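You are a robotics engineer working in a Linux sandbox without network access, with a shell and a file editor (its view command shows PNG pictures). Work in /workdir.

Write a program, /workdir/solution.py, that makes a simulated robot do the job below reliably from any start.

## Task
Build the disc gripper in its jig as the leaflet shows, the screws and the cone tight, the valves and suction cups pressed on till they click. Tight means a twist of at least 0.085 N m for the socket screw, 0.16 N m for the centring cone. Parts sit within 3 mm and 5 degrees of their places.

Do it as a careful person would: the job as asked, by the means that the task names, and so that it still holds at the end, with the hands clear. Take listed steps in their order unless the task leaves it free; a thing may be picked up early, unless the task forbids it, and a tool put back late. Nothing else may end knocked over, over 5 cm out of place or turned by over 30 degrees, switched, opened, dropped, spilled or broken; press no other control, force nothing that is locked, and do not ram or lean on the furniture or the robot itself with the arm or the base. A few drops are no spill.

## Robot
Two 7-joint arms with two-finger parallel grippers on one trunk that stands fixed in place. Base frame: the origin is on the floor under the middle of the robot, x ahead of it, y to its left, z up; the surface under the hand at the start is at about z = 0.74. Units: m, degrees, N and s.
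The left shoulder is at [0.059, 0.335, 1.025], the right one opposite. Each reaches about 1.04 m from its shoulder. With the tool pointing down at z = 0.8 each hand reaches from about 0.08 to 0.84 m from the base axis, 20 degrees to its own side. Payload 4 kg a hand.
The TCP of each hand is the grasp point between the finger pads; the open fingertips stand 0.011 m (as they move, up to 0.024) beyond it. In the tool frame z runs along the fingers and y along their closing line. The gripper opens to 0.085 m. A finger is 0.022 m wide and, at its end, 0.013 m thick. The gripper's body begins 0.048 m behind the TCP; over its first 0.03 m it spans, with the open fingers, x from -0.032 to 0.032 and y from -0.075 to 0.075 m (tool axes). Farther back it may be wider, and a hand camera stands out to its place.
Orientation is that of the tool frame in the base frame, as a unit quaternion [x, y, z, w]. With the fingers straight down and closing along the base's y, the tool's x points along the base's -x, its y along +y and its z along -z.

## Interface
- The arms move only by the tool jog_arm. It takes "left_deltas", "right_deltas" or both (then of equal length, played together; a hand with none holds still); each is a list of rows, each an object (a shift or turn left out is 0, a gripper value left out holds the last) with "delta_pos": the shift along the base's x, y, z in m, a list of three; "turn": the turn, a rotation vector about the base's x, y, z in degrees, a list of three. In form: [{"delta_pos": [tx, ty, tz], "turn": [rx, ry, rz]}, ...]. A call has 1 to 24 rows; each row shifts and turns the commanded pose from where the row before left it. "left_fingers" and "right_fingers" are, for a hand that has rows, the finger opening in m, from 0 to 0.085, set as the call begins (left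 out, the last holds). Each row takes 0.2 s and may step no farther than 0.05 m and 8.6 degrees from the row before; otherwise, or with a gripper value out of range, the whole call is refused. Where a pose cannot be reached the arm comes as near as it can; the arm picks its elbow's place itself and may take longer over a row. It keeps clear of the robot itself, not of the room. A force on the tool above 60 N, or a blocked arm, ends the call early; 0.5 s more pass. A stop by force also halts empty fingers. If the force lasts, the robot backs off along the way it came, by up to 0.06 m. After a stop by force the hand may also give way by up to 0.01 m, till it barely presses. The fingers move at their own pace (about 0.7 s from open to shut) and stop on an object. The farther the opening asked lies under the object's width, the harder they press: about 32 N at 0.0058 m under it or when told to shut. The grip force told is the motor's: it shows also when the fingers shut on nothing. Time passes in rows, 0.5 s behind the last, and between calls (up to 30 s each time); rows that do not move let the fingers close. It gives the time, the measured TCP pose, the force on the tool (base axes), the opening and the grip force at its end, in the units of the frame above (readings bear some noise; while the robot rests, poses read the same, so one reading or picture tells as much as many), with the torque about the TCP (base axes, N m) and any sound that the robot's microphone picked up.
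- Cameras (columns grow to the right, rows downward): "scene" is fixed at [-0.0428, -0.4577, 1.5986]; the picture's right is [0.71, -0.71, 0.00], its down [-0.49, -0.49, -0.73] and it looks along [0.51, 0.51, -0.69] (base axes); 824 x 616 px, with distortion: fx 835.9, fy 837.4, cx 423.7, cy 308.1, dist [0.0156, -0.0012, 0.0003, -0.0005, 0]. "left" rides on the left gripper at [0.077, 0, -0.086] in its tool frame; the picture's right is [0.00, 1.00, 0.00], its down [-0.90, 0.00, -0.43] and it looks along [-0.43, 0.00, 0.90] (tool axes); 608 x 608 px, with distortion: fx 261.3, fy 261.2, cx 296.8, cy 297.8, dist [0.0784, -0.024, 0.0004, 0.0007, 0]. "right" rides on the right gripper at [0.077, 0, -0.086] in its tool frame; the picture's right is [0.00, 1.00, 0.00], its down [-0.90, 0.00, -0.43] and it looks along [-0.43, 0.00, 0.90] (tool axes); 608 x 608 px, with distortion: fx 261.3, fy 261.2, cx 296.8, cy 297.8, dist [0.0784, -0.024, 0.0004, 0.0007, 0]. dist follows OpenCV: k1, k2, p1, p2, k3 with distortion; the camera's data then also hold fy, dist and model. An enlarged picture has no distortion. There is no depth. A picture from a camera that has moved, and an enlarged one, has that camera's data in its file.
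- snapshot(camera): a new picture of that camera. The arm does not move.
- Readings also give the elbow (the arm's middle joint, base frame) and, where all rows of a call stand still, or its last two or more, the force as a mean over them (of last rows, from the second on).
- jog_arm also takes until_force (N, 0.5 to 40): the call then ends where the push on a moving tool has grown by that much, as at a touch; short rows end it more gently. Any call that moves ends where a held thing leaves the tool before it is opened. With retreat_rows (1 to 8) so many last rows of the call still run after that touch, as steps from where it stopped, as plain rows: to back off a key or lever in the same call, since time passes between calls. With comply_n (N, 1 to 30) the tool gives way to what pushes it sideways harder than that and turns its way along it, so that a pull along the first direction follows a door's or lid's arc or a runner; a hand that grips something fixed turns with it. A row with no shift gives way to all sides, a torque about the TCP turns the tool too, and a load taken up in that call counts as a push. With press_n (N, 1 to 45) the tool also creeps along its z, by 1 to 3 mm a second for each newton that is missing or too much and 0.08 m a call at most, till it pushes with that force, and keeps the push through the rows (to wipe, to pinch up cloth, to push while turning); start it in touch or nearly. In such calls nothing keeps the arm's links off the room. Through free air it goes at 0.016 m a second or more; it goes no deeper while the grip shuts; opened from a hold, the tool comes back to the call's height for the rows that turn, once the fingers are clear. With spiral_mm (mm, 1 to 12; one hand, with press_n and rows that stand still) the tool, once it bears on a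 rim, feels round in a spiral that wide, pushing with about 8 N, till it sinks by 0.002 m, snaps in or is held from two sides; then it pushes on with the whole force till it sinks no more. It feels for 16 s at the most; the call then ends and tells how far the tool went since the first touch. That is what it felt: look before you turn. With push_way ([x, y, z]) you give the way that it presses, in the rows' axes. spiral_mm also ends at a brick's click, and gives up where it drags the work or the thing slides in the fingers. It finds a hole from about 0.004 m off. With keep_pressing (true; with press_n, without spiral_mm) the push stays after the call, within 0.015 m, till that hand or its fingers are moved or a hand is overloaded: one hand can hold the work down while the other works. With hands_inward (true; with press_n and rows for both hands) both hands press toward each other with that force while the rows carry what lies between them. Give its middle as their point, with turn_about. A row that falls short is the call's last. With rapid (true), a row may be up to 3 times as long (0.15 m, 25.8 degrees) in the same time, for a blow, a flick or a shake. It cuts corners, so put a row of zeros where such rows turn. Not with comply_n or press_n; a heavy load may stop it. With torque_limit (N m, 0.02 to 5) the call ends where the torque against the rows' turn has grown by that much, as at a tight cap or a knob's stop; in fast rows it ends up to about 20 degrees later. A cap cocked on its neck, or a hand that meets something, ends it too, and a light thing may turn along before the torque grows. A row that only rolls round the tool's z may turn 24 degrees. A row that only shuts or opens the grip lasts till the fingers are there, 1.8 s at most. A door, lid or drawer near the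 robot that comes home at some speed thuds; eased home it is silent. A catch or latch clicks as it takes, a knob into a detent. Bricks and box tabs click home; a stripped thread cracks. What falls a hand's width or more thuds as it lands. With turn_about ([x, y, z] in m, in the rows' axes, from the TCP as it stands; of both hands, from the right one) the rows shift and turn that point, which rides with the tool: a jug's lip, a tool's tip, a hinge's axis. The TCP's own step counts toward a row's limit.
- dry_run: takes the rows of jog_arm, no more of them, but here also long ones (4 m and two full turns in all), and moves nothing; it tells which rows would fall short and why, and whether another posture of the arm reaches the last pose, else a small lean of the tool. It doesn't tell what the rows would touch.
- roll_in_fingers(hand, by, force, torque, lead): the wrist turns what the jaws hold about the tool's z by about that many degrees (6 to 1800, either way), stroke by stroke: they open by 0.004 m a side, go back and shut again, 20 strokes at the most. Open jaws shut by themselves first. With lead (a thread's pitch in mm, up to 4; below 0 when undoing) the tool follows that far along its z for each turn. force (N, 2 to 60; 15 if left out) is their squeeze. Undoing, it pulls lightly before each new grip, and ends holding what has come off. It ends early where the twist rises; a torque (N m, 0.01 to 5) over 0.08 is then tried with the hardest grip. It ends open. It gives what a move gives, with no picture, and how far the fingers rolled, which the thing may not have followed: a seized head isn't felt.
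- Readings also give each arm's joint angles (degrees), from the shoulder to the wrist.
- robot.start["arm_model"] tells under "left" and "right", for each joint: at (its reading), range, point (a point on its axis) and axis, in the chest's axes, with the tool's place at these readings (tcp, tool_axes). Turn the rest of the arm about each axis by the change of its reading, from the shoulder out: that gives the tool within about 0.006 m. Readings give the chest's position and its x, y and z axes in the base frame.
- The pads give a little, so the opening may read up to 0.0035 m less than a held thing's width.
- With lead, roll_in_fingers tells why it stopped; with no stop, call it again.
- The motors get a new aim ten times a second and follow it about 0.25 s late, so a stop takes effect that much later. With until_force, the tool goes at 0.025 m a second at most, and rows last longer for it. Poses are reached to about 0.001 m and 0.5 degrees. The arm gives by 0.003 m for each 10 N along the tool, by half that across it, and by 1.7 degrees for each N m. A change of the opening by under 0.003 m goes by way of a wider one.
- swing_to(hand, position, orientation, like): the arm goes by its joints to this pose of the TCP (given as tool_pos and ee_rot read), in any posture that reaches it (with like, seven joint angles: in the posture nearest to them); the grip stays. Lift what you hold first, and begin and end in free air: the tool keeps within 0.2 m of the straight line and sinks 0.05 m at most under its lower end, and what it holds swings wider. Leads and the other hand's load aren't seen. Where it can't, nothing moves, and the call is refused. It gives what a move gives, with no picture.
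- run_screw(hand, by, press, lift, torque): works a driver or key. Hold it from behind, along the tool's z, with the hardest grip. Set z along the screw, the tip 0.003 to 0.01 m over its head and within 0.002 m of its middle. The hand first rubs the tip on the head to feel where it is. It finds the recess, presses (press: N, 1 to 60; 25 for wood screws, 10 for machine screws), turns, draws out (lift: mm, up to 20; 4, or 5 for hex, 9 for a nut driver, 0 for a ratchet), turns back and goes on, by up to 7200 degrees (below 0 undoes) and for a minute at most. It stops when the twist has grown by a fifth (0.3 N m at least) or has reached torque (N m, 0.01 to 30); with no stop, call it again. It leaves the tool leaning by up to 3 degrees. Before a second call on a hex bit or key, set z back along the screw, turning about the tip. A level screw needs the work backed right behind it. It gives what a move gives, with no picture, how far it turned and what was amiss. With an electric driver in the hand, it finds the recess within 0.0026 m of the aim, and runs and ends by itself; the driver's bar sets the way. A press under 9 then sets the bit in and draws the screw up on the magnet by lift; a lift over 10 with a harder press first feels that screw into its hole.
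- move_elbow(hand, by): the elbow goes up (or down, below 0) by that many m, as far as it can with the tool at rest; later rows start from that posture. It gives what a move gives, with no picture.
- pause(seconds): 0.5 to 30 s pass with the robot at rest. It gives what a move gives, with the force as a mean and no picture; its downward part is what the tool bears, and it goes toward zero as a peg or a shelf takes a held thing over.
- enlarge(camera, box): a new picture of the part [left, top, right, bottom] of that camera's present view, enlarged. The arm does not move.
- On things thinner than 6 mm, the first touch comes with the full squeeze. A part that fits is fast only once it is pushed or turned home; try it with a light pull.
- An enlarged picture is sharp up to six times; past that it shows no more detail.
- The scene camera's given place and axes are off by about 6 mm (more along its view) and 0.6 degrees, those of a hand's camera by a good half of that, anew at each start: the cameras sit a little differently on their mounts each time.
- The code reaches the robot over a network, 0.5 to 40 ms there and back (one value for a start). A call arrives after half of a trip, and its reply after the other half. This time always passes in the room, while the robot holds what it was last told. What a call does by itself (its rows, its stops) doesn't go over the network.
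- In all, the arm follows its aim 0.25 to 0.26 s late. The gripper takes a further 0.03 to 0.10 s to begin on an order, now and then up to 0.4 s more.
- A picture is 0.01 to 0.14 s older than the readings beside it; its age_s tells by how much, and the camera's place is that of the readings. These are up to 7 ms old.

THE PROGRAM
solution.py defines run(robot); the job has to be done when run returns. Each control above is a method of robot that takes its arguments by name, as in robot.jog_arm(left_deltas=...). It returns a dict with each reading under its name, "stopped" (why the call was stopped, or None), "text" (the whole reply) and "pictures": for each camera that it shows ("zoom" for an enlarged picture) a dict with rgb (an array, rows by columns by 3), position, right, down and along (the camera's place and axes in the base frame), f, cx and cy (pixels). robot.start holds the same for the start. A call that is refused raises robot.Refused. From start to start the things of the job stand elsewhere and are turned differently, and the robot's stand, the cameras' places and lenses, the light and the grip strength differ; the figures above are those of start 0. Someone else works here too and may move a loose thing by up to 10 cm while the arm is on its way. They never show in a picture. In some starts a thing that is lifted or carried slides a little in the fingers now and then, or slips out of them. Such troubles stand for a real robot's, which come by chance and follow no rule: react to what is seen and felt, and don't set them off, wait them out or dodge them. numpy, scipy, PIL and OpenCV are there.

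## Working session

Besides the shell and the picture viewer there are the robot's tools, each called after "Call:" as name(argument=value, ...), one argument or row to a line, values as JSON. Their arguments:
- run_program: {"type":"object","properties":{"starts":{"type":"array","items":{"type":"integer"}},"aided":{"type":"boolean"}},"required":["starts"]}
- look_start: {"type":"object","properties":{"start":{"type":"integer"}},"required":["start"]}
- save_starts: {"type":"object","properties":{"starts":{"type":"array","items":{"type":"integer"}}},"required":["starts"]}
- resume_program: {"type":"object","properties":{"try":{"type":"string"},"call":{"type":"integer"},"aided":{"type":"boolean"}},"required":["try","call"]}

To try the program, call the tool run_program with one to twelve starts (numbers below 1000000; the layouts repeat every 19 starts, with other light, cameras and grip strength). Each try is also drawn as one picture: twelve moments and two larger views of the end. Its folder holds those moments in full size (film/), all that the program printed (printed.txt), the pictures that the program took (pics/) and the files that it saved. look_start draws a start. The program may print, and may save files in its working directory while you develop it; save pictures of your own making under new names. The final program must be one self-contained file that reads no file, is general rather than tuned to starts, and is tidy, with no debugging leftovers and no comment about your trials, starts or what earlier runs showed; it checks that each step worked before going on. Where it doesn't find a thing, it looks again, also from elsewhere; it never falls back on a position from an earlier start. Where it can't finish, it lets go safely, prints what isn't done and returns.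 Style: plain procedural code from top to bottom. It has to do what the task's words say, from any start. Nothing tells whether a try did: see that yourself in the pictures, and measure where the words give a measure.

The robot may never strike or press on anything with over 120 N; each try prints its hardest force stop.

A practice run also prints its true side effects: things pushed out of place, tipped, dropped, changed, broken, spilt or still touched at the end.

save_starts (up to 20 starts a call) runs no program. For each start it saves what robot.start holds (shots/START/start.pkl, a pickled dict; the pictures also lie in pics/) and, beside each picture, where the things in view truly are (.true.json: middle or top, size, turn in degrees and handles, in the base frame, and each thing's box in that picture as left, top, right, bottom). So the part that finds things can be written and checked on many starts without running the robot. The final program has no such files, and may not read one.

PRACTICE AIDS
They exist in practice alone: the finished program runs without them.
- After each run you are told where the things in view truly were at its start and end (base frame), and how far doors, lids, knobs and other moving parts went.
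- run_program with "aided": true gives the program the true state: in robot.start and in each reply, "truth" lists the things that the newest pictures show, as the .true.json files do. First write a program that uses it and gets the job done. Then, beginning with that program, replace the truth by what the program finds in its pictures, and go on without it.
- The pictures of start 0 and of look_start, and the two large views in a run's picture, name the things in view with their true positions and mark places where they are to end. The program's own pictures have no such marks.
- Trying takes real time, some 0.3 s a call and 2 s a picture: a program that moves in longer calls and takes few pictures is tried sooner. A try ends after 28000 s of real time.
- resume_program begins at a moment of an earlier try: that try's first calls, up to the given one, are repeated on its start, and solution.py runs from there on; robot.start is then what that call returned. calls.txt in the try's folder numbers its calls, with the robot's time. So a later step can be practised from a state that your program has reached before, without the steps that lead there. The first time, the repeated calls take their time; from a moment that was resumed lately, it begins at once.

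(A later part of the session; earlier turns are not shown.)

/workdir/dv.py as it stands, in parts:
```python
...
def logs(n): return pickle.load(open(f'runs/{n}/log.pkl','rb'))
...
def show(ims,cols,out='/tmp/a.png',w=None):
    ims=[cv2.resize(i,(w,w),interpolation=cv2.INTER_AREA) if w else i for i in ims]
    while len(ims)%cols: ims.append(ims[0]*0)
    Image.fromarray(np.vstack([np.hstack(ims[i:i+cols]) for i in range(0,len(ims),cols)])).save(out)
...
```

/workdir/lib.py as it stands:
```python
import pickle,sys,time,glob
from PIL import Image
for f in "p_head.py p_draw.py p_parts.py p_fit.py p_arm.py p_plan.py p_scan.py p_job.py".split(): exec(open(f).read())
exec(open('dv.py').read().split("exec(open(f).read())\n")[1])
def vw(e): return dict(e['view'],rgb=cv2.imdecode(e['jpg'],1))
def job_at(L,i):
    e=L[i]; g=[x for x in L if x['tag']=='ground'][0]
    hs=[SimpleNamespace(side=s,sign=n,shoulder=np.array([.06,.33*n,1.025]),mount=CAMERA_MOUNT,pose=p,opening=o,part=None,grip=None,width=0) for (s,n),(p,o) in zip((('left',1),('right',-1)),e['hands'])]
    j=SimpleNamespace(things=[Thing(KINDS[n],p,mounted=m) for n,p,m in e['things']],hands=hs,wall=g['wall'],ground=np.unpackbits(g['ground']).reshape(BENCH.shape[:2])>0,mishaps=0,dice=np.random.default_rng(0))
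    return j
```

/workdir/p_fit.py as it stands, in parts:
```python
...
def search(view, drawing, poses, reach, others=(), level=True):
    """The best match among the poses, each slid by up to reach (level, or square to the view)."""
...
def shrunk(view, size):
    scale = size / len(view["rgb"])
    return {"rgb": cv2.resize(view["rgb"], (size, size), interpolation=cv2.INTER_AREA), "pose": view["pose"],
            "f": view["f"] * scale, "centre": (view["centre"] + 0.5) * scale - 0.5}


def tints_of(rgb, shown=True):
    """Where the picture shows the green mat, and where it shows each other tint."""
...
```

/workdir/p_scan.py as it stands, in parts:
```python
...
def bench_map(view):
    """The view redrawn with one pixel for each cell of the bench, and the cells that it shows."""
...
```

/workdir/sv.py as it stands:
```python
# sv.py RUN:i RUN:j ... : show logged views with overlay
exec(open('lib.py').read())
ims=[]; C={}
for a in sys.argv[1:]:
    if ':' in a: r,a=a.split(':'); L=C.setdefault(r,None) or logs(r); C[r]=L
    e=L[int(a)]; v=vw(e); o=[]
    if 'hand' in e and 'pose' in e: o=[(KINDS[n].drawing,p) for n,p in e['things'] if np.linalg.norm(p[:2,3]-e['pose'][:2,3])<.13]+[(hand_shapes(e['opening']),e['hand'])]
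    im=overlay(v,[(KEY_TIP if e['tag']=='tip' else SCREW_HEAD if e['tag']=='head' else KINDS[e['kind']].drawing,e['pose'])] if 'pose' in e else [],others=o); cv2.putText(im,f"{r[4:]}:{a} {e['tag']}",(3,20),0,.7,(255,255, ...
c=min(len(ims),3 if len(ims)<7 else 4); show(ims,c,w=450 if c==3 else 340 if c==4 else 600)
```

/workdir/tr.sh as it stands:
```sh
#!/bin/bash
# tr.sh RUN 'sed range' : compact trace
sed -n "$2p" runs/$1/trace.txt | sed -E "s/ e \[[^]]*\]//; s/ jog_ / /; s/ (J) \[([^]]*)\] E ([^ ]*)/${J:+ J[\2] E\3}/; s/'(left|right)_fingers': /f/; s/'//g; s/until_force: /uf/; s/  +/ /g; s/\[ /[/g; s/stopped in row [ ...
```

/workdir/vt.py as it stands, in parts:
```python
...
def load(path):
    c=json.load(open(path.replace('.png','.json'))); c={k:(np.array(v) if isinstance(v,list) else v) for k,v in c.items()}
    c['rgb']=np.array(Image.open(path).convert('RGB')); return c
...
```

```bash
cd /workdir && python3 dr.py 032 | cut -c1-900
```

```text
032_start0 
 key: drop@545,-174,959 <key22 371,-183,752 t180> h:r45,>180 <key24 372,-175,752 t84> h:r45,>0 (thud) UNSEEN:key26 UNSEEN:key28 UNSEEN:key30 !!#99 the key does not stand where it was put <key31 662,-427,748 t88> h:r0,>87 <key33 662,-426,746 t87> h:r0,>87 h:r-35,>0 <key35 400,-155,748 t87> h:r-35,>0 <key36 407,-160,754 t151> h:r45,>87 h:r45,>0 <key38 407,-154,749 t87> h:r45,>0 <key39 407,-156,746 t88> h:r-35,>0 => ok 279s
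 screw: drop@567,-97,864 <screw49 569,-96,751 t0> => ok 36s
 cone: drop@488,124,884 <cone52 511,105,760 t88> h:l-35,>0 <cone54 513,107,759 t90> h:l-35,>0 UNSEEN:cone55 <cone56 467,-133,757 t124> h:l0,>67 <cone57 464,-142,764 t63> h:l-15,>0 UNSEEN:cone58 <cone59 461,-138,753 t128> h:r-15,>66 <cone60 463,-136,754 t125> h:r0,>68 h:r-15,>0 <cone62 384,-126,763 t65> h:l-15,>0 <cone63 379,-113,754 t123> h:r-15,>66 h:r-15,>0 <cone65 375,-114,754 t125> h:r0,>68 <cone66 376,-114,754 t125> h:r0,>68 h:r-15,>0 <cone68 379,-107,752 t129> h:r-15,>66 <cone69 380,-111,755 t123> h:r-15,>66 h:r-15,>0 <cone71 373,-114,753 t125> h:r0,>68 <cone72 374,-113,753 t125> h:r0,>68 h:r-15,>0 <cone74 386,-125,762 t65> h:l-15,>0 <cone75 380,-112,752 t129> h:r-15,>66 h:r-15,>0 <cone77 372,-112,755 t125> h:r0,>68 <cone78 373,-113,754 t125> h:r0,>68 UNSEEN:cone79 h:r-15,>0 <cone80 387,-125,762 t65> h:l-15,>0 <cone81 381,-111,752 t129> h:r-15,>66 UNSEEN:cone82 h:r-15,>0 <cone83 37
 valve: drop@426,149,854 <valve85 514,110,747 t92> h:l-15,>92 <valve87 514,110,748 t90> h:l15,>90 h:r0,>90* h:r-35,>0 <valve89 376,156,748 t90> h:r-35,>0 OOR#406 SWING#408 OOR#409 SWING#411 !!#411 the right arm does not reach [0.35 0.19 0.8 ] h:r-35,>0 OOR#412 SWING#414 OOR#415 SWING#417 !!#417 the right arm does not reach [0.35 0.19 0.8 ] h:r-35,>0 OOR#418 SWING#420 OOR#421 SWING#423 !!#423 the right arm does not reach [0.36 0.19 0.8 ] h:r-35,>0 OOR#424 SWING#426 OOR#427 SWING#429 !!#429 the right arm does not reach [0.35 0.19 0.8 ] h:r-35,>0 OOR#430 SWING#432 OOR#433 SWING#435 !!#435 the right arm does not reach [0.36 0.19 0.8 ] h:r-35,>0 OOR#436 SWING#438 OOR#439 SWING#441 !!#441 the right arm does not reach [0.35 0.19 0.8 ] h:r-35,>0 OOR#442 SWING#444 OOR#445 SWING#447 !!#447 the right arm does not reach [0.35 0.19 0.8 ] h:r-35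,>0 OOR#448 SWING#450 OOR#451 SWING#453 !!#453 the right 
 spring: drop@612,-50,857 <spring91 615,-48,751 t0> => ok 35s
 cup: drop@595,196,827 <cup94 592,196,751 t0> => ok 32s
032_start2 
 key: drop@585,-427,938 <key25 726,-404,753 t180> h:r45,>180 <key27 726,-402,750 t179> h:r45,>180 h:r-35,>88 <key29 397,104,746 t88> h:r-35,>0 <key30 395,128,758 t149 NONE> !!#111 the key is not where it was <key31 432,146,757 t180> h:r-35,>88 <key33 429,149,751 t177> h:r45,>180 h:r-35,>88 <key35 396,102,752 t102> h:r0,>87 <key36 406,97,749 t87> h:r-35,>0 (thud, thud) UNSEEN:key38 UNSEEN:key40 UNSEEN:key42 !!#155 the key does not stand where it was put <key43 495,-494,745 t89> <cup44 494,-489,751 t70 NONE> <cup45 494,-343,751 t180> h:r0,>87 <key47 495,-493,748 t87> h:r0,>87 h:r-35,>0 <key49 400,101,746 t88> h:r0,>87 <key50 402,99,744 t91> h:r0,>87 h:r-35,>0 <key52 402,98,750 t103> h:r0,>87 <key53 404,97,754 t119> h:r35,>87 h:r-35,>0 <key55 395,103,750 t85> h:r-35,>0 <key56 389,109,752 t102> h:r15,>87 UNSEEN:key57 h:r-35,>0 <key58 385,107,749 t103> h:r0,>87 <key59 387,106,755 t119> h:r15,
 screw: drop@542,-322,858 <screw81 274,-138,744 t83> h:l0,>83 <screw83 284,-138,744 t84> h:l0,>84 UNSEEN:screw84 !!#397 the screw is not between the fingers <screw85 227,-163,744 t83 NONE> <screw86 274,-161,744 t83> h:l0,>83 <screw88 277,-170,744 t82 NONE> !!#405 the screw is not where it was <screw89 232,-176,744 t83 NONE> <screw90 274,-176,744 t84> h:l0,>83 <screw92 278,-164,744 t84> h:r-35,>0 UNSEEN:screw93 !!#425 the screw is not between the fingers <screw94 230,-174,744 t83 NONE> <screw95 286,-171,744 t83> h:l0,>83 <screw97 274,-160,744 t83 NONE> !!#432 the screw is not where it was <screw98 273,-179,744 t83> h:l0,>83 <screw100 265,-165,745 t82> h:l-35,>0 UNSEEN:screw101 !!#449 the screw is not between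 the fingers <screw102 226,-184,744 t83 NONE> <screw103 233,-184,744 t83 NONE> <screw104 191,-134,744 t84 NONE> <screw105 278,-183,744 t83> h:l0,>83 <screw107 274,-196,744 t84 NONE> !!
 cone: UNSEEN:cone115 !!#478 the cone is not where it was <cone116 398,-127,772 t0> <cone118 397,-130,773 t0> <cone120 385,163,773 t0> => ok 70s
 valve: OOR#502 OOR#503 SWING#505 drop@541,5,856 <valve122 539,2,752 t0> => ok 61s
 spring: drop@490,-67,886 <spring127 492,-68,751 t0> h:springNone <valve130 471,78,752 t0> h:springNone => FAIL no hand can get at a spring 85s
 cup: drop@448,17,861 <cup132 718,-130,751 t0 NONE> <cup134 620,108,751 t180> h:r55,>88 <cup136 622,107,751 t180> h:r55,>88 h:r0,>70 h:l0,>70 h:l-35,>0 <cup138 382,60,753 t90> h:l-35,>0 <cup139 380,61,753 t91> h:l-35,>0 <cup141 380,57,752 t0> => ok 121s
032_start4 
 key: drop@635,-230,964 <key20 644,-18,742 t90> <spring21 681,-64,751 t0> h:r0,>87 <key23 643,-16,751 t85> h:r0,>87* h:r-35,>0 <key25 415,-50,748 t87> h:r-35,>0 <key26 416,-45,748 t87> h:r-35,>0 => ok 174s
 screw: drop@540,-21,884 <screw39 517,-6,744 t83> h:screwNone => FAIL no hand can get at a screw 36s
 cone: drop@683,41,842 <cone42 621,-16,753 t125> h:r-15,>66 <cone44 622,-17,754 t125> h:r-15,>66 h:r55,>0 <cone46 405,-31,754 t127> h:r55,>66 <cone47 404,-30,756 t124> h:r55,>66 h:r0,>66 h:l-15,>0 <cone49 415,-24,754 t126> h:r0,>69 <cone50 416,-25,755 t125> h:r0,>68 h:r0,>66 h:l0,>66* h:l-15,>0 <cone52 670,109,762 t66> h:r35,>0 <cone53 670,123,754 t125> h:l0,>68 h:l15,>66 h:l55,>66 h:r35,>0 <cone55 672,28,762 t66> h:l-15,>0 <cone56 673,11,754 t125> h:r-15,>66 !!#256 the cone has slipped from the fingers <cone58 691,38,754 t125> h:l-15,>66 <cone60 692,42,754 t126> h:l-15,>66 h:l0,>66 h:r0,>66* h:l45,>0 <cone62 419,186,764 t67> h:l-15,>66 <cone63 421,188,764 t64 NONE>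 !!#280 the cone is not where it was <cone64 433,199,754 t126> h:l-15,>66 <cone66 432,198,754 t125> h:l-35,>66 h:l-15,>0 <cone68 420,-42,763 t66> h:l-15,>0 <cone69 437,-40,752 t124> h:r0,>67 h:l0,>67 h:l-15,>0 !!#311 the cone 
 valve: UNSEEN:valve81 !!#367 the valve is not where it was <valve82 513,429,752 t0> => ok 14s
 spring: drop@475,-8,880 OOR#394 SWING#396 <spring89 476,4,751 t0 NONE> UNSEEN:spring91 UNSEEN:spring92 UNSEEN:spring93 UNSEEN:spring94 <spring105 474,3,751 t0> h:l-35,>0 <spring107 479,5,751 t0> h:l55,>0 <spring109 498,223,751 t0> => ok 210s
 cup: OOR#458 !!#459 the left arm was stopped: stopped in row 14 (left => ok 13s
032_start6 
 key: drop@568,-238,960 <key22 417,-184,745 t88> <cup23 396,-202,751 t0> <spring24 449,-198,747 t87> <key25 416,-183,749 t87> h:r-35,>0 <key27 421,-184,748 t88> h:r45,>0* <key29 504,215,748 t88> h:r45,>0 <key30 503,216,749 t88> h:r45,>0* <key32 502,216,748 t88> h:r45,>0 <key33 502,215,749 t88> h:r45,>0* <key35 501,215,750 t87> h:r45,>0 <key36 502,216,750 t88> h:r45,>0 h:r-35,>0 <key38 502,215,749 t88> h:r45,>0 <key39 502,215,750 t87> h:r45,>0* <key41 504,216,750 t87> h:r45,>0 <key42 503,216,749 t87> h:r45,>0* <key44 502,216,748 t88> h:r45,>0 <key45 502,215,747 t89> h:r45,>0* <key47 504,216,749 t88> h:r45,>0 <key48 503,216,749 t88> h:r45,>0* <key50 503,216,749 t88> h:r45,>0 <key51 502,214,747 t89> h:r45,>0* <key53 501,216,749 t88> h:r45,>0 <key54 502,214,750 t87> h:r45,>0* <key56 503,216,749 t87> => FAIL a part cannot be stood up 424s
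 screw: drop@502,-57,880 <screw58 596,25,751 t0 NONE> <screw60 602,29,751 t179> <cup61 617,43,751 t0> h:l0,>179 <screw63 599,24,744 t83 NONE> !!#258 the screw is not where it was <screw64 602,24,751 t179> <cup65 616,37,751 t0> h:l0,>179 <screw67 599,24,744 t83 NONE> !!#265 the screw is not where it was <screw72 596,25,744 t83 NONE> UNSEEN:screw74 UNSEEN:screw75 UNSEEN:screw76 UNSEEN:screw77 UNSEEN:screw78 <screw88 596,23,744 t83> <cup89 617,39,751 t0> h:screwNone <cup91 618,41,750 t0> h:l0,>83 <screw92 599,25,744 t83 NONE> !!#322 the screw is not where it was <screw93 600,25,751 t0> <cup94 616,39,750 t0> h:r0,>0 <screw96 600,26,744 t83 NONE> !!#330 the screw is not where it was <screw97 604,24,751 t0> <cup98 618,38,751 t0> h:l0,>0 <screw100 611,32,744 t83 NONE> !!#338 the screw is not where it was <screw104 598,24,744 t82 NONE> <screw106 599,26,744 t83 NONE> UNSEEN:screw108 UNSEEN:screw1
 cone: drop@388,276,836 <valve147 374,169,752 t0> <cone150 389,228,760 t87> h:l-35,>0 <cone152 390,230,758 t89> h:l-35,>0 <cone154 618,4,772 t0> => ok 75s
 valve: <valve155 375,172,753 t0> drop@468,63,886 <valve157 386,149,748 t91> h:l55,>0 <valve159 385,148,748 t90> h:l55,>0 <valve161 372,153,751 t0> => ok 85s
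 spring: drop@563,10,885 <spring163 564,10,751 t0 NONE> <spring167 567,8,751 t0> => ok 51s
 cup: <cup169 396,-202,750 t0> drop@374,-113,858 <cup171 426,-107,751 t180> h:l55,>88 <cup173 428,-107,750 t180> h:r0,>180 h:r55,>88 <cup175 375,-114,752 t180> h:r55,>88 <cup176 376,-112,754 t180> h:r-35,>88 h:l-15,>70 h:l45,>0 <cup178 378,-296,753 t90> h:r-35,>0 <cup179 378,-296,753 t90> h:l55,>0 <cup181 374,-112,751 t0> => ok 198s
```

```bash
cd /workdir && for r in 0 2 4; do grep -E "out of reach|swin|passed its limit" runs/032_start$r/trace.txt | head -4 | sed -E "s/ e \[[^]]*\]//; s/ T \[[^]]*\]//; s/ F \[[^]]*\]//; s/'orientation.*150\]\}//; s/'orientation.*120\]\}//; s/hand out of reach, approached as far as the arm can//" | cut -c1-330; echo; done; J=1 W=150 ./tr.sh 032_start4 '/^#45[4-9]/' ; J=1 W=150 ./tr.sh 032_start2 '/^#49[6-9]/'; J=1 W=150 ./tr.sh 032_start2 '/^#50[0-6]/'
```

```text
#406 1008.7 r jog_ {'right_fingers': 0.0281} [352.8 175.7 827.3] y-61 J [62, 72, -39, 40, 56, 105, 33] E 1.1579 o 0.0277 0.0 ['right : row 18 (row 18: the arm would meet the other arm; short by 0.016 m and 1.0 degrees)']
#408 1018.4 r swin {'position': [0.42, -0.3, 1.05],  [ 420.3 -299.9 1050.5] y-30 J [-35, 13, -49, 96, 10, 76, 135] E 1.4366 o 0.0277 0.1 
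#409 1023.0 r jog_ {'right_fingers': 0.0281} [358.2 176.  830.3] y-59 J [65, 70, -24, 39, 44, 101, 39] E 1.1692 o 0.0277 0.0 ['right : row 15 (row 15: the arm would meet the other arm; short by 0.017 m and 1.0 degrees)']
#411 1031.2 r swin {'position': [0.42, -0.3, 1.05],  [ 419.9 -300.2 1049.6] y-30 J [-36, 13, -50, 96, 10, 76, 134] E 1.4378 o 0.0277 0.0 

#20 42.0 r jog_  [ 381.7 -433.  1000.7] y-93 J [29, 69, 131, 109, -53, 117, -176] E 1.1695 o 0.0305 0.0 ['right : row 3 (row 3: joint 6, 7 at its end (1 is at the shoulder); short by 0.003 m and 1.0 degrees)']
#21 42.8 r jog_  [ 381.2 -432.9 1008. ] y-93 J [29, 68, 131, 108, -52, 117, -176] E 1.1791 o 0.0305 0.0 ['right : row 1 (row 1: joint 6, 7 at its end (1 is at the shoulder); short by 0.01 m and 0.0 degrees)']
#22 59.0 r swin {'position': [0.42, -0.3, 1.05],  [ 419.7 -300.1 1050.2] y-30 J [-36, 13, -50, 96, 10, 76, 134] E 1.435 o 0.0305 0.0 
#502 1251.3 r jog_ {'right_fingers': 0.0278} [530.7 -45.7 879.9] y-237 J [175, -69, 94, 80, 68, 90, -132] E 1.1818 o 0.028 0.0 ['right : row 22 (row 22: joint 1 at its end (1 is at the shoulder); short by 0.016 m and 5.0 degrees)']

#394 965.5 r jog_  [ 447.7  -50.4 1092. ] y-178 J [175, -45, 91, 71, 46, 102, -69] E 1.3268 o 0.0454 0.1 ['right : row 15 (row 15: joint 1 at its end (1 is at the shoulder); short by 0.011 m and 2.0 degrees)']
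#396 978.1 r swin {'position': [0.42, -0.3, 1.05],  [ 419.5 -299.6 1050.4] y-30 J [-36, 13, -50, 96, 11, 76, 134] E 1.4321 o 0.0454 0.1 
#458 1131.0 l jog_ {'left_fingers': 0.038} [539.2 243.7 873.7] y30 J [-13, 77, -42, 36, 6, 118, 135] E 1.1211 o 0.0376 0.0 ['left : row 4 (row 4: joint 6 at its end (1 is at the shoulder); short by 0.018 m and 1.0 degrees)']
#459 1134.8 l jog_ {'left_fingers': 0.038} [498.7 122.9 827.1] y86 J [-26, 52, -42, 105, -16, 32, 104] E 1.2874 o 0.0353 1.9 ['stops so far: 1, the hardest at 66 N', 'stopped in row 14 (left hand): the force on the tool passed its limit at 66 N (the readings are from after the stop); the commanded pose is now the measured one']

#454 1120.3 l {uf4} [509.3 229.3 763.7] y30 F [-0.7, -0.7, 1.8] J[-20, 90, -66, 46, 29, 107, 126] E1.0263 o 0.0133 21.8 [TOUCH]
#455 1122.0 l {f0.0212} [509.3 229.3 763.7] y30 F [-0.7, -1.2, -0.2] J[-20, 90, -66, 46, 29, 107, 126] E1.0263 o 0.0217 0.0 
#456 1123.6 l [541.1 246.8 790.4] y30 F [0.0, -0.1, 0.4] J[-16, 90, -66, 33, 29, 116, 130] E1.031 o 0.0217 0.1 
#458 1131.0 l {f0.038} [539.2 243.7 873.7] y30 F [0.9, 0.4, 0.0] J[-13, 77, -42, 36, 6, 118, 135] E1.1211 o 0.0376 0.0 [left hand out of reach, approa
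#459 1134.8 l {f0.038} [498.7 122.9 827.1] y86 F [-2.4, 2.9, 5.4] J[-26, 52, -42, 105, -16, 32, 104] E1.2874 o 0.0353 1.9 [stops so far: 1, the hardes
#496 1229.5 l [389. 166.5 801.3] y45 F [0.0, -0.3, 0.1] J[-4, 41, -22, 110, -9, 44, 128] E1.3391 o 0.0369 21.7 
#497 1233.0 l {uf4} [389. 166.5 778.6] y45 F [-0.3, 0.7, 0.0] J[-4, 44, -21, 110, -8, 41, 129] E1.3309 o 0.0369 21.8 [TOUCH]
#498 1234.7 l {f0.045} [389. 166.5 778.6] y45 F [-0.8, 0.1, -0.4] J[-5, 44, -22, 110, -8, 41, 129] E1.3298 o 0.0447 0.1 
#499 1236.5 l [388.6 166.6 823.2] y45 F [-0.4, 0.2, -0.3] J[-6, 39, -23, 109, -9, 48, 128] E1.354 o 0.0447 0.1 
#501 1245.1 l [329.9 469.9 980. ] y75 F [0.3, 0.5, 0.1] J[-33, 4, -6, 115, 0, 60, 132] E1.444 o 0.0447 0.0 
#502 1251.3 r {f0.0278} [530.7 -45.7 879.9] y-237 F [0.2, 0.4, -0.2] J[175, -69, 94, 80, 68, 90, -132] E1.1818 o 0.028 0.0 [right hand out of reach, a
#503 1252.1 r {f0.0278} [532.6 -45.3 880.3] y-238 F [-0.4, -0.2, 0.1] J[175, -69, 94, 79, 68, 90, -132] E1.1821 o 0.028 0.0 [right hand out of reach, 
#504 1254.0 r [447.5 -97.9 1019.5] y-238 F [0.6, 0.8, 0.4] J[166, -54, 81, 87, 54, 99, -137] E1.2771 o 0.028 0.0 
#505 1268.3 r swin {position: [0.42, -0.3, 1.05], orientation: [0.2588190451025207, 0.9659258262890682, -1.584809575715882e-17, 5.914589856893348e-17]
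#506 1273.8 r {f0.0278} [539. -33. 872.3] y-218 F [0.7, 0.5, 1.2] J[31, 43, -1, 75, 1, 62, -70] E1.3301 o 0.028 0.0 
```

```bash
cd /workdir && cat > jj.py <<'E'
import sys,re
r,a,b=sys.argv[1],int(sys.argv[2]),int(sys.argv[3]); side=sys.argv[4:] or 'lr'; last={}
for l in open(f'runs/{r}/trace.txt'):
    m=re.match(r"#(\d+) \S+ (\w) (\w+).*?(\[[^]]*\]) (y\S+) e.* J (\[[^]]*\]) E (\S+)",l.replace(re.search(r"\{.*\}",l).group(0),'') if '{' in l else l)
    if m and a<=int(m[1])<=b and m[2] in side:
        J=eval(m[6])
        if m[2] not in last or max(abs(x-y) for x,y in zip(J[:6],last[m[2]]))>15:
            last[m[2]]=J; print(m[1],m[2],m[3][0],[round(float(x)) for x in m[4][1:-1].split()],m[5],m[6].replace(' ',''),m[7][:4],'OOR'*('out of reach' in l))
E
python3 jj.py 032_start2 0 30; echo; python3 jj.py 032_start2 340 502 r; python3 - <<'E'
import pickle,glob,numpy as np
f=sorted(glob.glob('shots/*/start.pkl'))[0]; s=pickle.load(open(f,'rb')); m=s['arm_model']['right']
print({k:v for k,v in m.items()})
E
```

```text
1 l j [331, 471, 981] y75 [-39,4,-11,115,0,61,132] 1.44 
4 r j [330, -471, 980] y-75 [34,51,116,117,-44,91,-163] 1.28 
7 l j [350, 500, 1095] y180 [-34,4,-4,94,0,83,30] 1.44 
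9 l j [618, 497, 1092] y180 [-19,39,-7,42,5,98,14] 1.35 
11 l j [630, 250, 1095] y180 [5,39,-7,41,5,100,-10] 1.34 
13 l j [350, 250, 1095] y180 [4,-1,-10,99,0,82,-15] 1.44 
15 l j [350, 0, 1095] y180 [32,19,-24,76,8,86,-56] 1.42 
17 l j [587, 22, 1083] y180 [23,39,-20,46,14,89,-37] 1.35 
19 l j [330, 470, 980] y75 [-92,26,-87,114,28,68,98] 1.40 
20 r j [382, -433, 1001] y-93 [29,69,131,109,-53,117,-176] 1.16 OOR
22 r s [420, -300, 1050] y-30 [-36,13,-50,96,10,76,134] 1.43 
23 r j [630, -250, 1094] y-180 [4,40,-12,41,8,100,-11] 1.34 
25 r j [350, -250, 1095] y-180 [-2,-1,-17,98,0,82,-15] 1.44 
27 r j [350, -500, 1095] y-180 [-23,3,8,94,-1,83,31] 1.44 
29 r j [618, -497, 1092] y-180 [-15,38,6,43,-4,97,19] 1.35 

348 r j [583, -425, 910] y-147 [5,38,26,81,-18,65,58] 1.35 
355 r j [588, -424, 819] y-90 [-13,39,8,77,-17,69,115] 1.35 
365 r j [587, -319, 882] y-240 [27,44,47,85,-33,66,-35] 1.32 
374 r j [468, -100, 892] y-270 [64,40,57,97,-37,63,-86] 1.34 
376 r j [398, -100, 1095] y-180 [66,15,44,83,-11,86,-23] 1.43 
378 r j [558, -100, 1095] y-180 [42,37,42,51,-24,99,-10] 1.35 
380 r j [330, -470, 980] y-75 [-7,4,22,116,-2,60,136] 1.44 
384 r j [310, -100, 1095] y-180 [25,5,-19,93,1,83,-44] 1.44 
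387 r j [330, -470, 980] y-75 [-8,4,21,116,-2,61,135] 1.44 
400 r j [310, -140, 1095] y-180 [19,1,-19,96,1,83,-38] 1.44 
404 r j [330, -470, 980] y-75 [-8,4,21,116,-2,60,135] 1.44 
409 r j [310, -161, 1095] y-180 [15,-1,-18,98,0,82,-33] 1.44 
413 r j [330, -470, 980] y-75 [-8,4,20,116,-1,61,135] 1.44 
417 r j [302, -195, 804] y-232 [17,40,24,125,-48,58,-5] 1.34 
427 r j [310, -156, 1095] y-180 [48,-2,13,99,0,82,-34] 1.44 
431 r j [330, -470, 980] y-75 [79,-23,87,117,26,66,102] 1.41 
436 r j [310, -170, 1095] y-180 [59,-3,25,100,1,83,-34] 1.44 
439 r j [330, -470, 980] y-75 [80,-23,88,117,26,66,102] 1.41 
453 r j [310, -174, 1095] y-180 [58,-3,25,100,1,82,-33] 1.44 
459 r j [330, -470, 980] y-75 [80,-22,89,117,25,66,104] 1.41 
464 r j [310, -184, 1095] y-180 [57,-4,24,101,2,83,-32] 1.44 
468 r j [330, -470, 980] y-75 [80,-21,90,117,23,65,105] 1.42 
473 r j [310, -183, 1095] y-180 [50,-4,18,101,1,83,-32] 1.44 
477 r j [330, -470, 980] y-75 [79,-23,88,117,25,66,103] 1.41 
482 r j [310, -211, 1095] y-180 [54,-6,25,103,3,83,-29] 1.44 
485 r j [330, -470, 980] y-75 [79,-22,89,117,24,65,105] 1.41 
502 r j [531, -46, 880] y-237 [175,-69,94,80,68,90,-132] 1.18 OORTraceback (most recent call last):
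  File "<stdin>", line 2, in <module>
KeyError: 'arm_model'
```

```bash
cd /workdir && python3 sv.py 032_start6:58 60 63 163 032_start2:81 30 45 127 032_start4:39 89 032_start0:55 58
```

```text
(no output)
```

View /tmp/a.png

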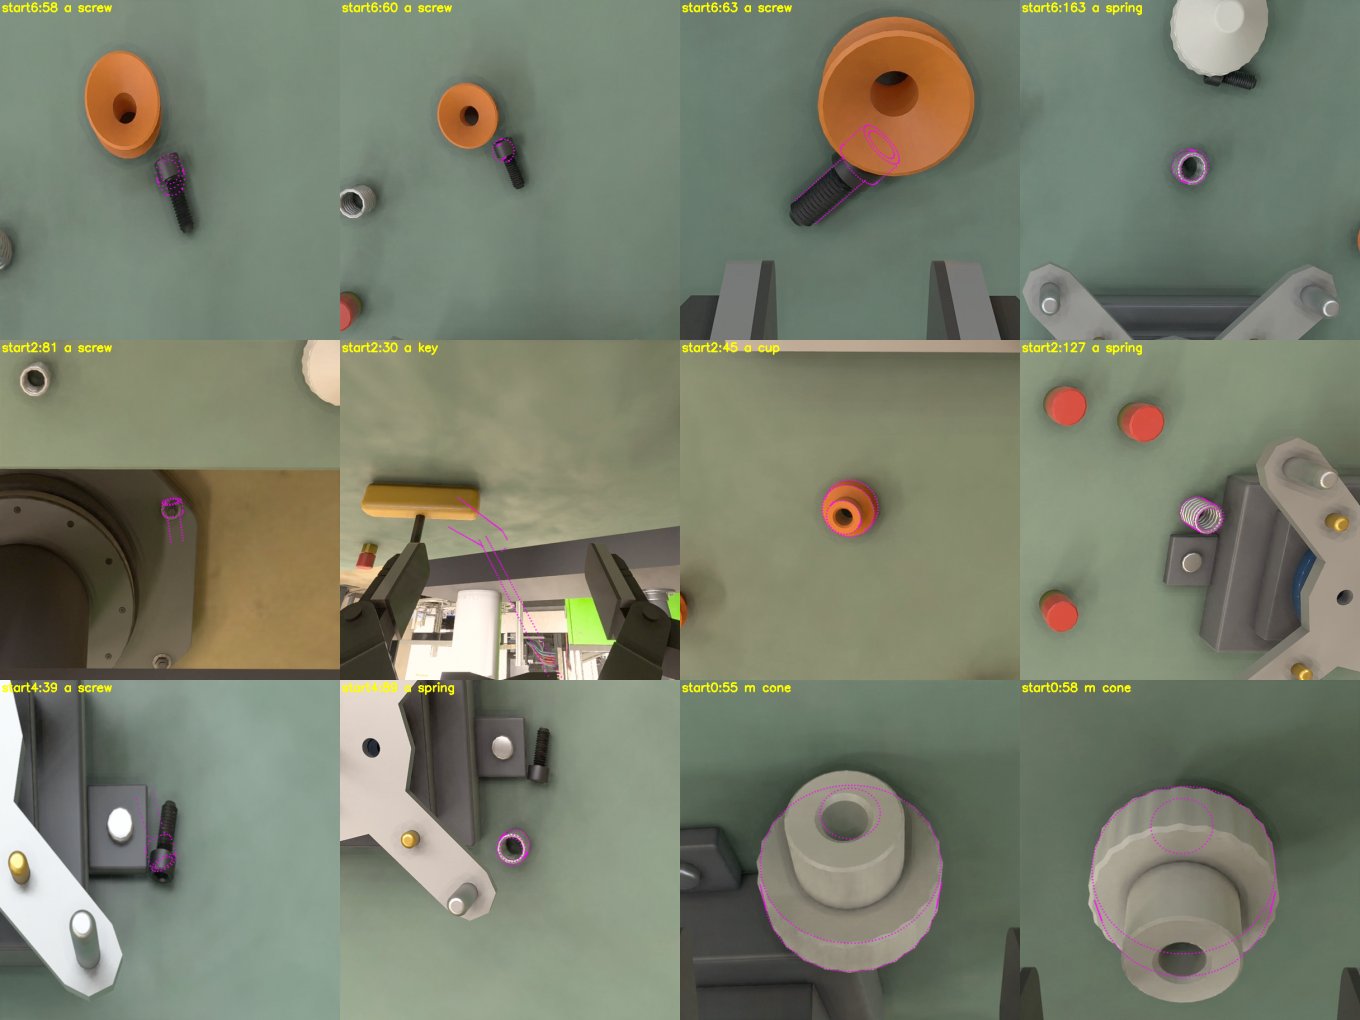

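```bash
cd /workdir && python3 sv.py 032_start0:52 54 56 57 62 63 032_start4:46 52 53 62 032_start6:150 152
```

```text
(no output)
```

View /tmp/a.png

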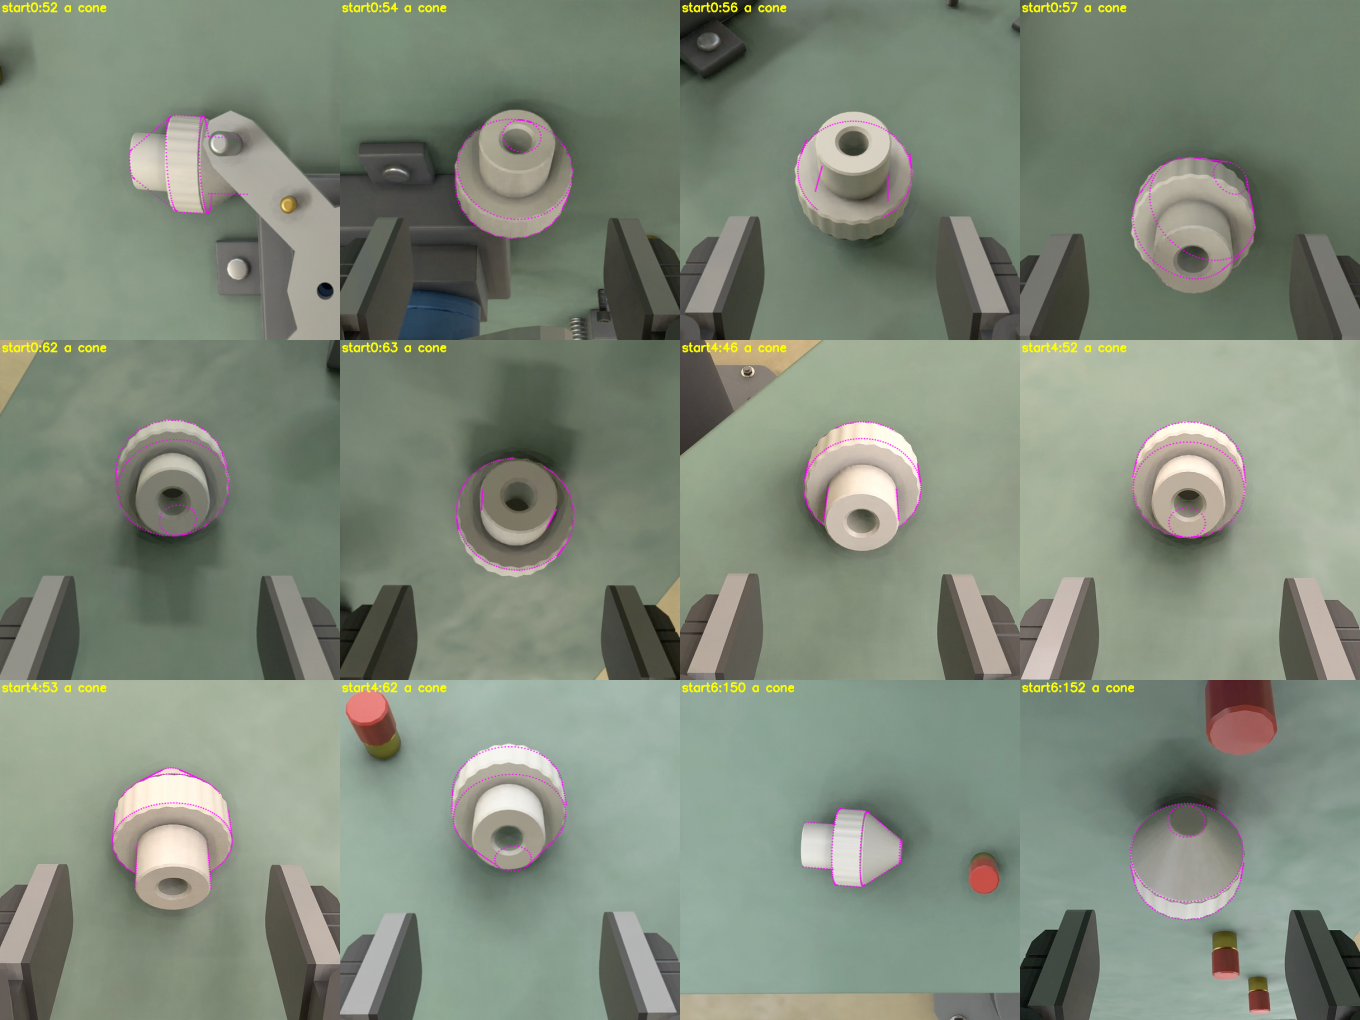

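```bash
cd /workdir && cat > tv.py <<'E'
# tv.py RUN:i ... : picture beside its tints
exec(open('lib.py').read())
ims=[]; C={}
for a in sys.argv[1:]:
    if ':' in a: r,a=a.split(':'); L=C.get(r) or logs(r); C[r]=L
    e=L[int(a)]; v=vw(e)
    if e['tag']=='scan': v=bench_map(v); ys,xs=np.where(v['shown']); sl=np.s_[ys.min():ys.max(),xs.min():xs.max()]; mat,t=tints_of(v['rgb'],v['shown'])
    else: v=shrunk(v,90); sl=np.s_[:,:]; mat,t=tints_of(v['rgb'])
    o=np.zeros_like(v['rgb']); o[mat]=(0,90,0)
    for k,c in dict(grey=(200,200,200),blue=(0,0,255),red=(255,0,0),orange=(255,160,0),black=(255,0,255)).items():
        if k in t: o[t[k]]=c
    lum=v['rgb'].mean(2)/np.median(v['rgb'].mean(2)[mat])
    g=np.select([lum<.35,lum<.45,lum<.55,lum<.65],[0,70,140,200],255).astype(np.uint8)
    ims+=[cv2.resize(x[sl],(220,220),interpolation=cv2.INTER_NEAREST) for x in (v['rgb'],o,np.dstack([g]*3))]
show(ims,6)
E
python3 tv.py 032_start6:58 63 163 59 032_start4:39 89 032_start2:82 127 030_start65:26 27
```

```text
(no output)
```

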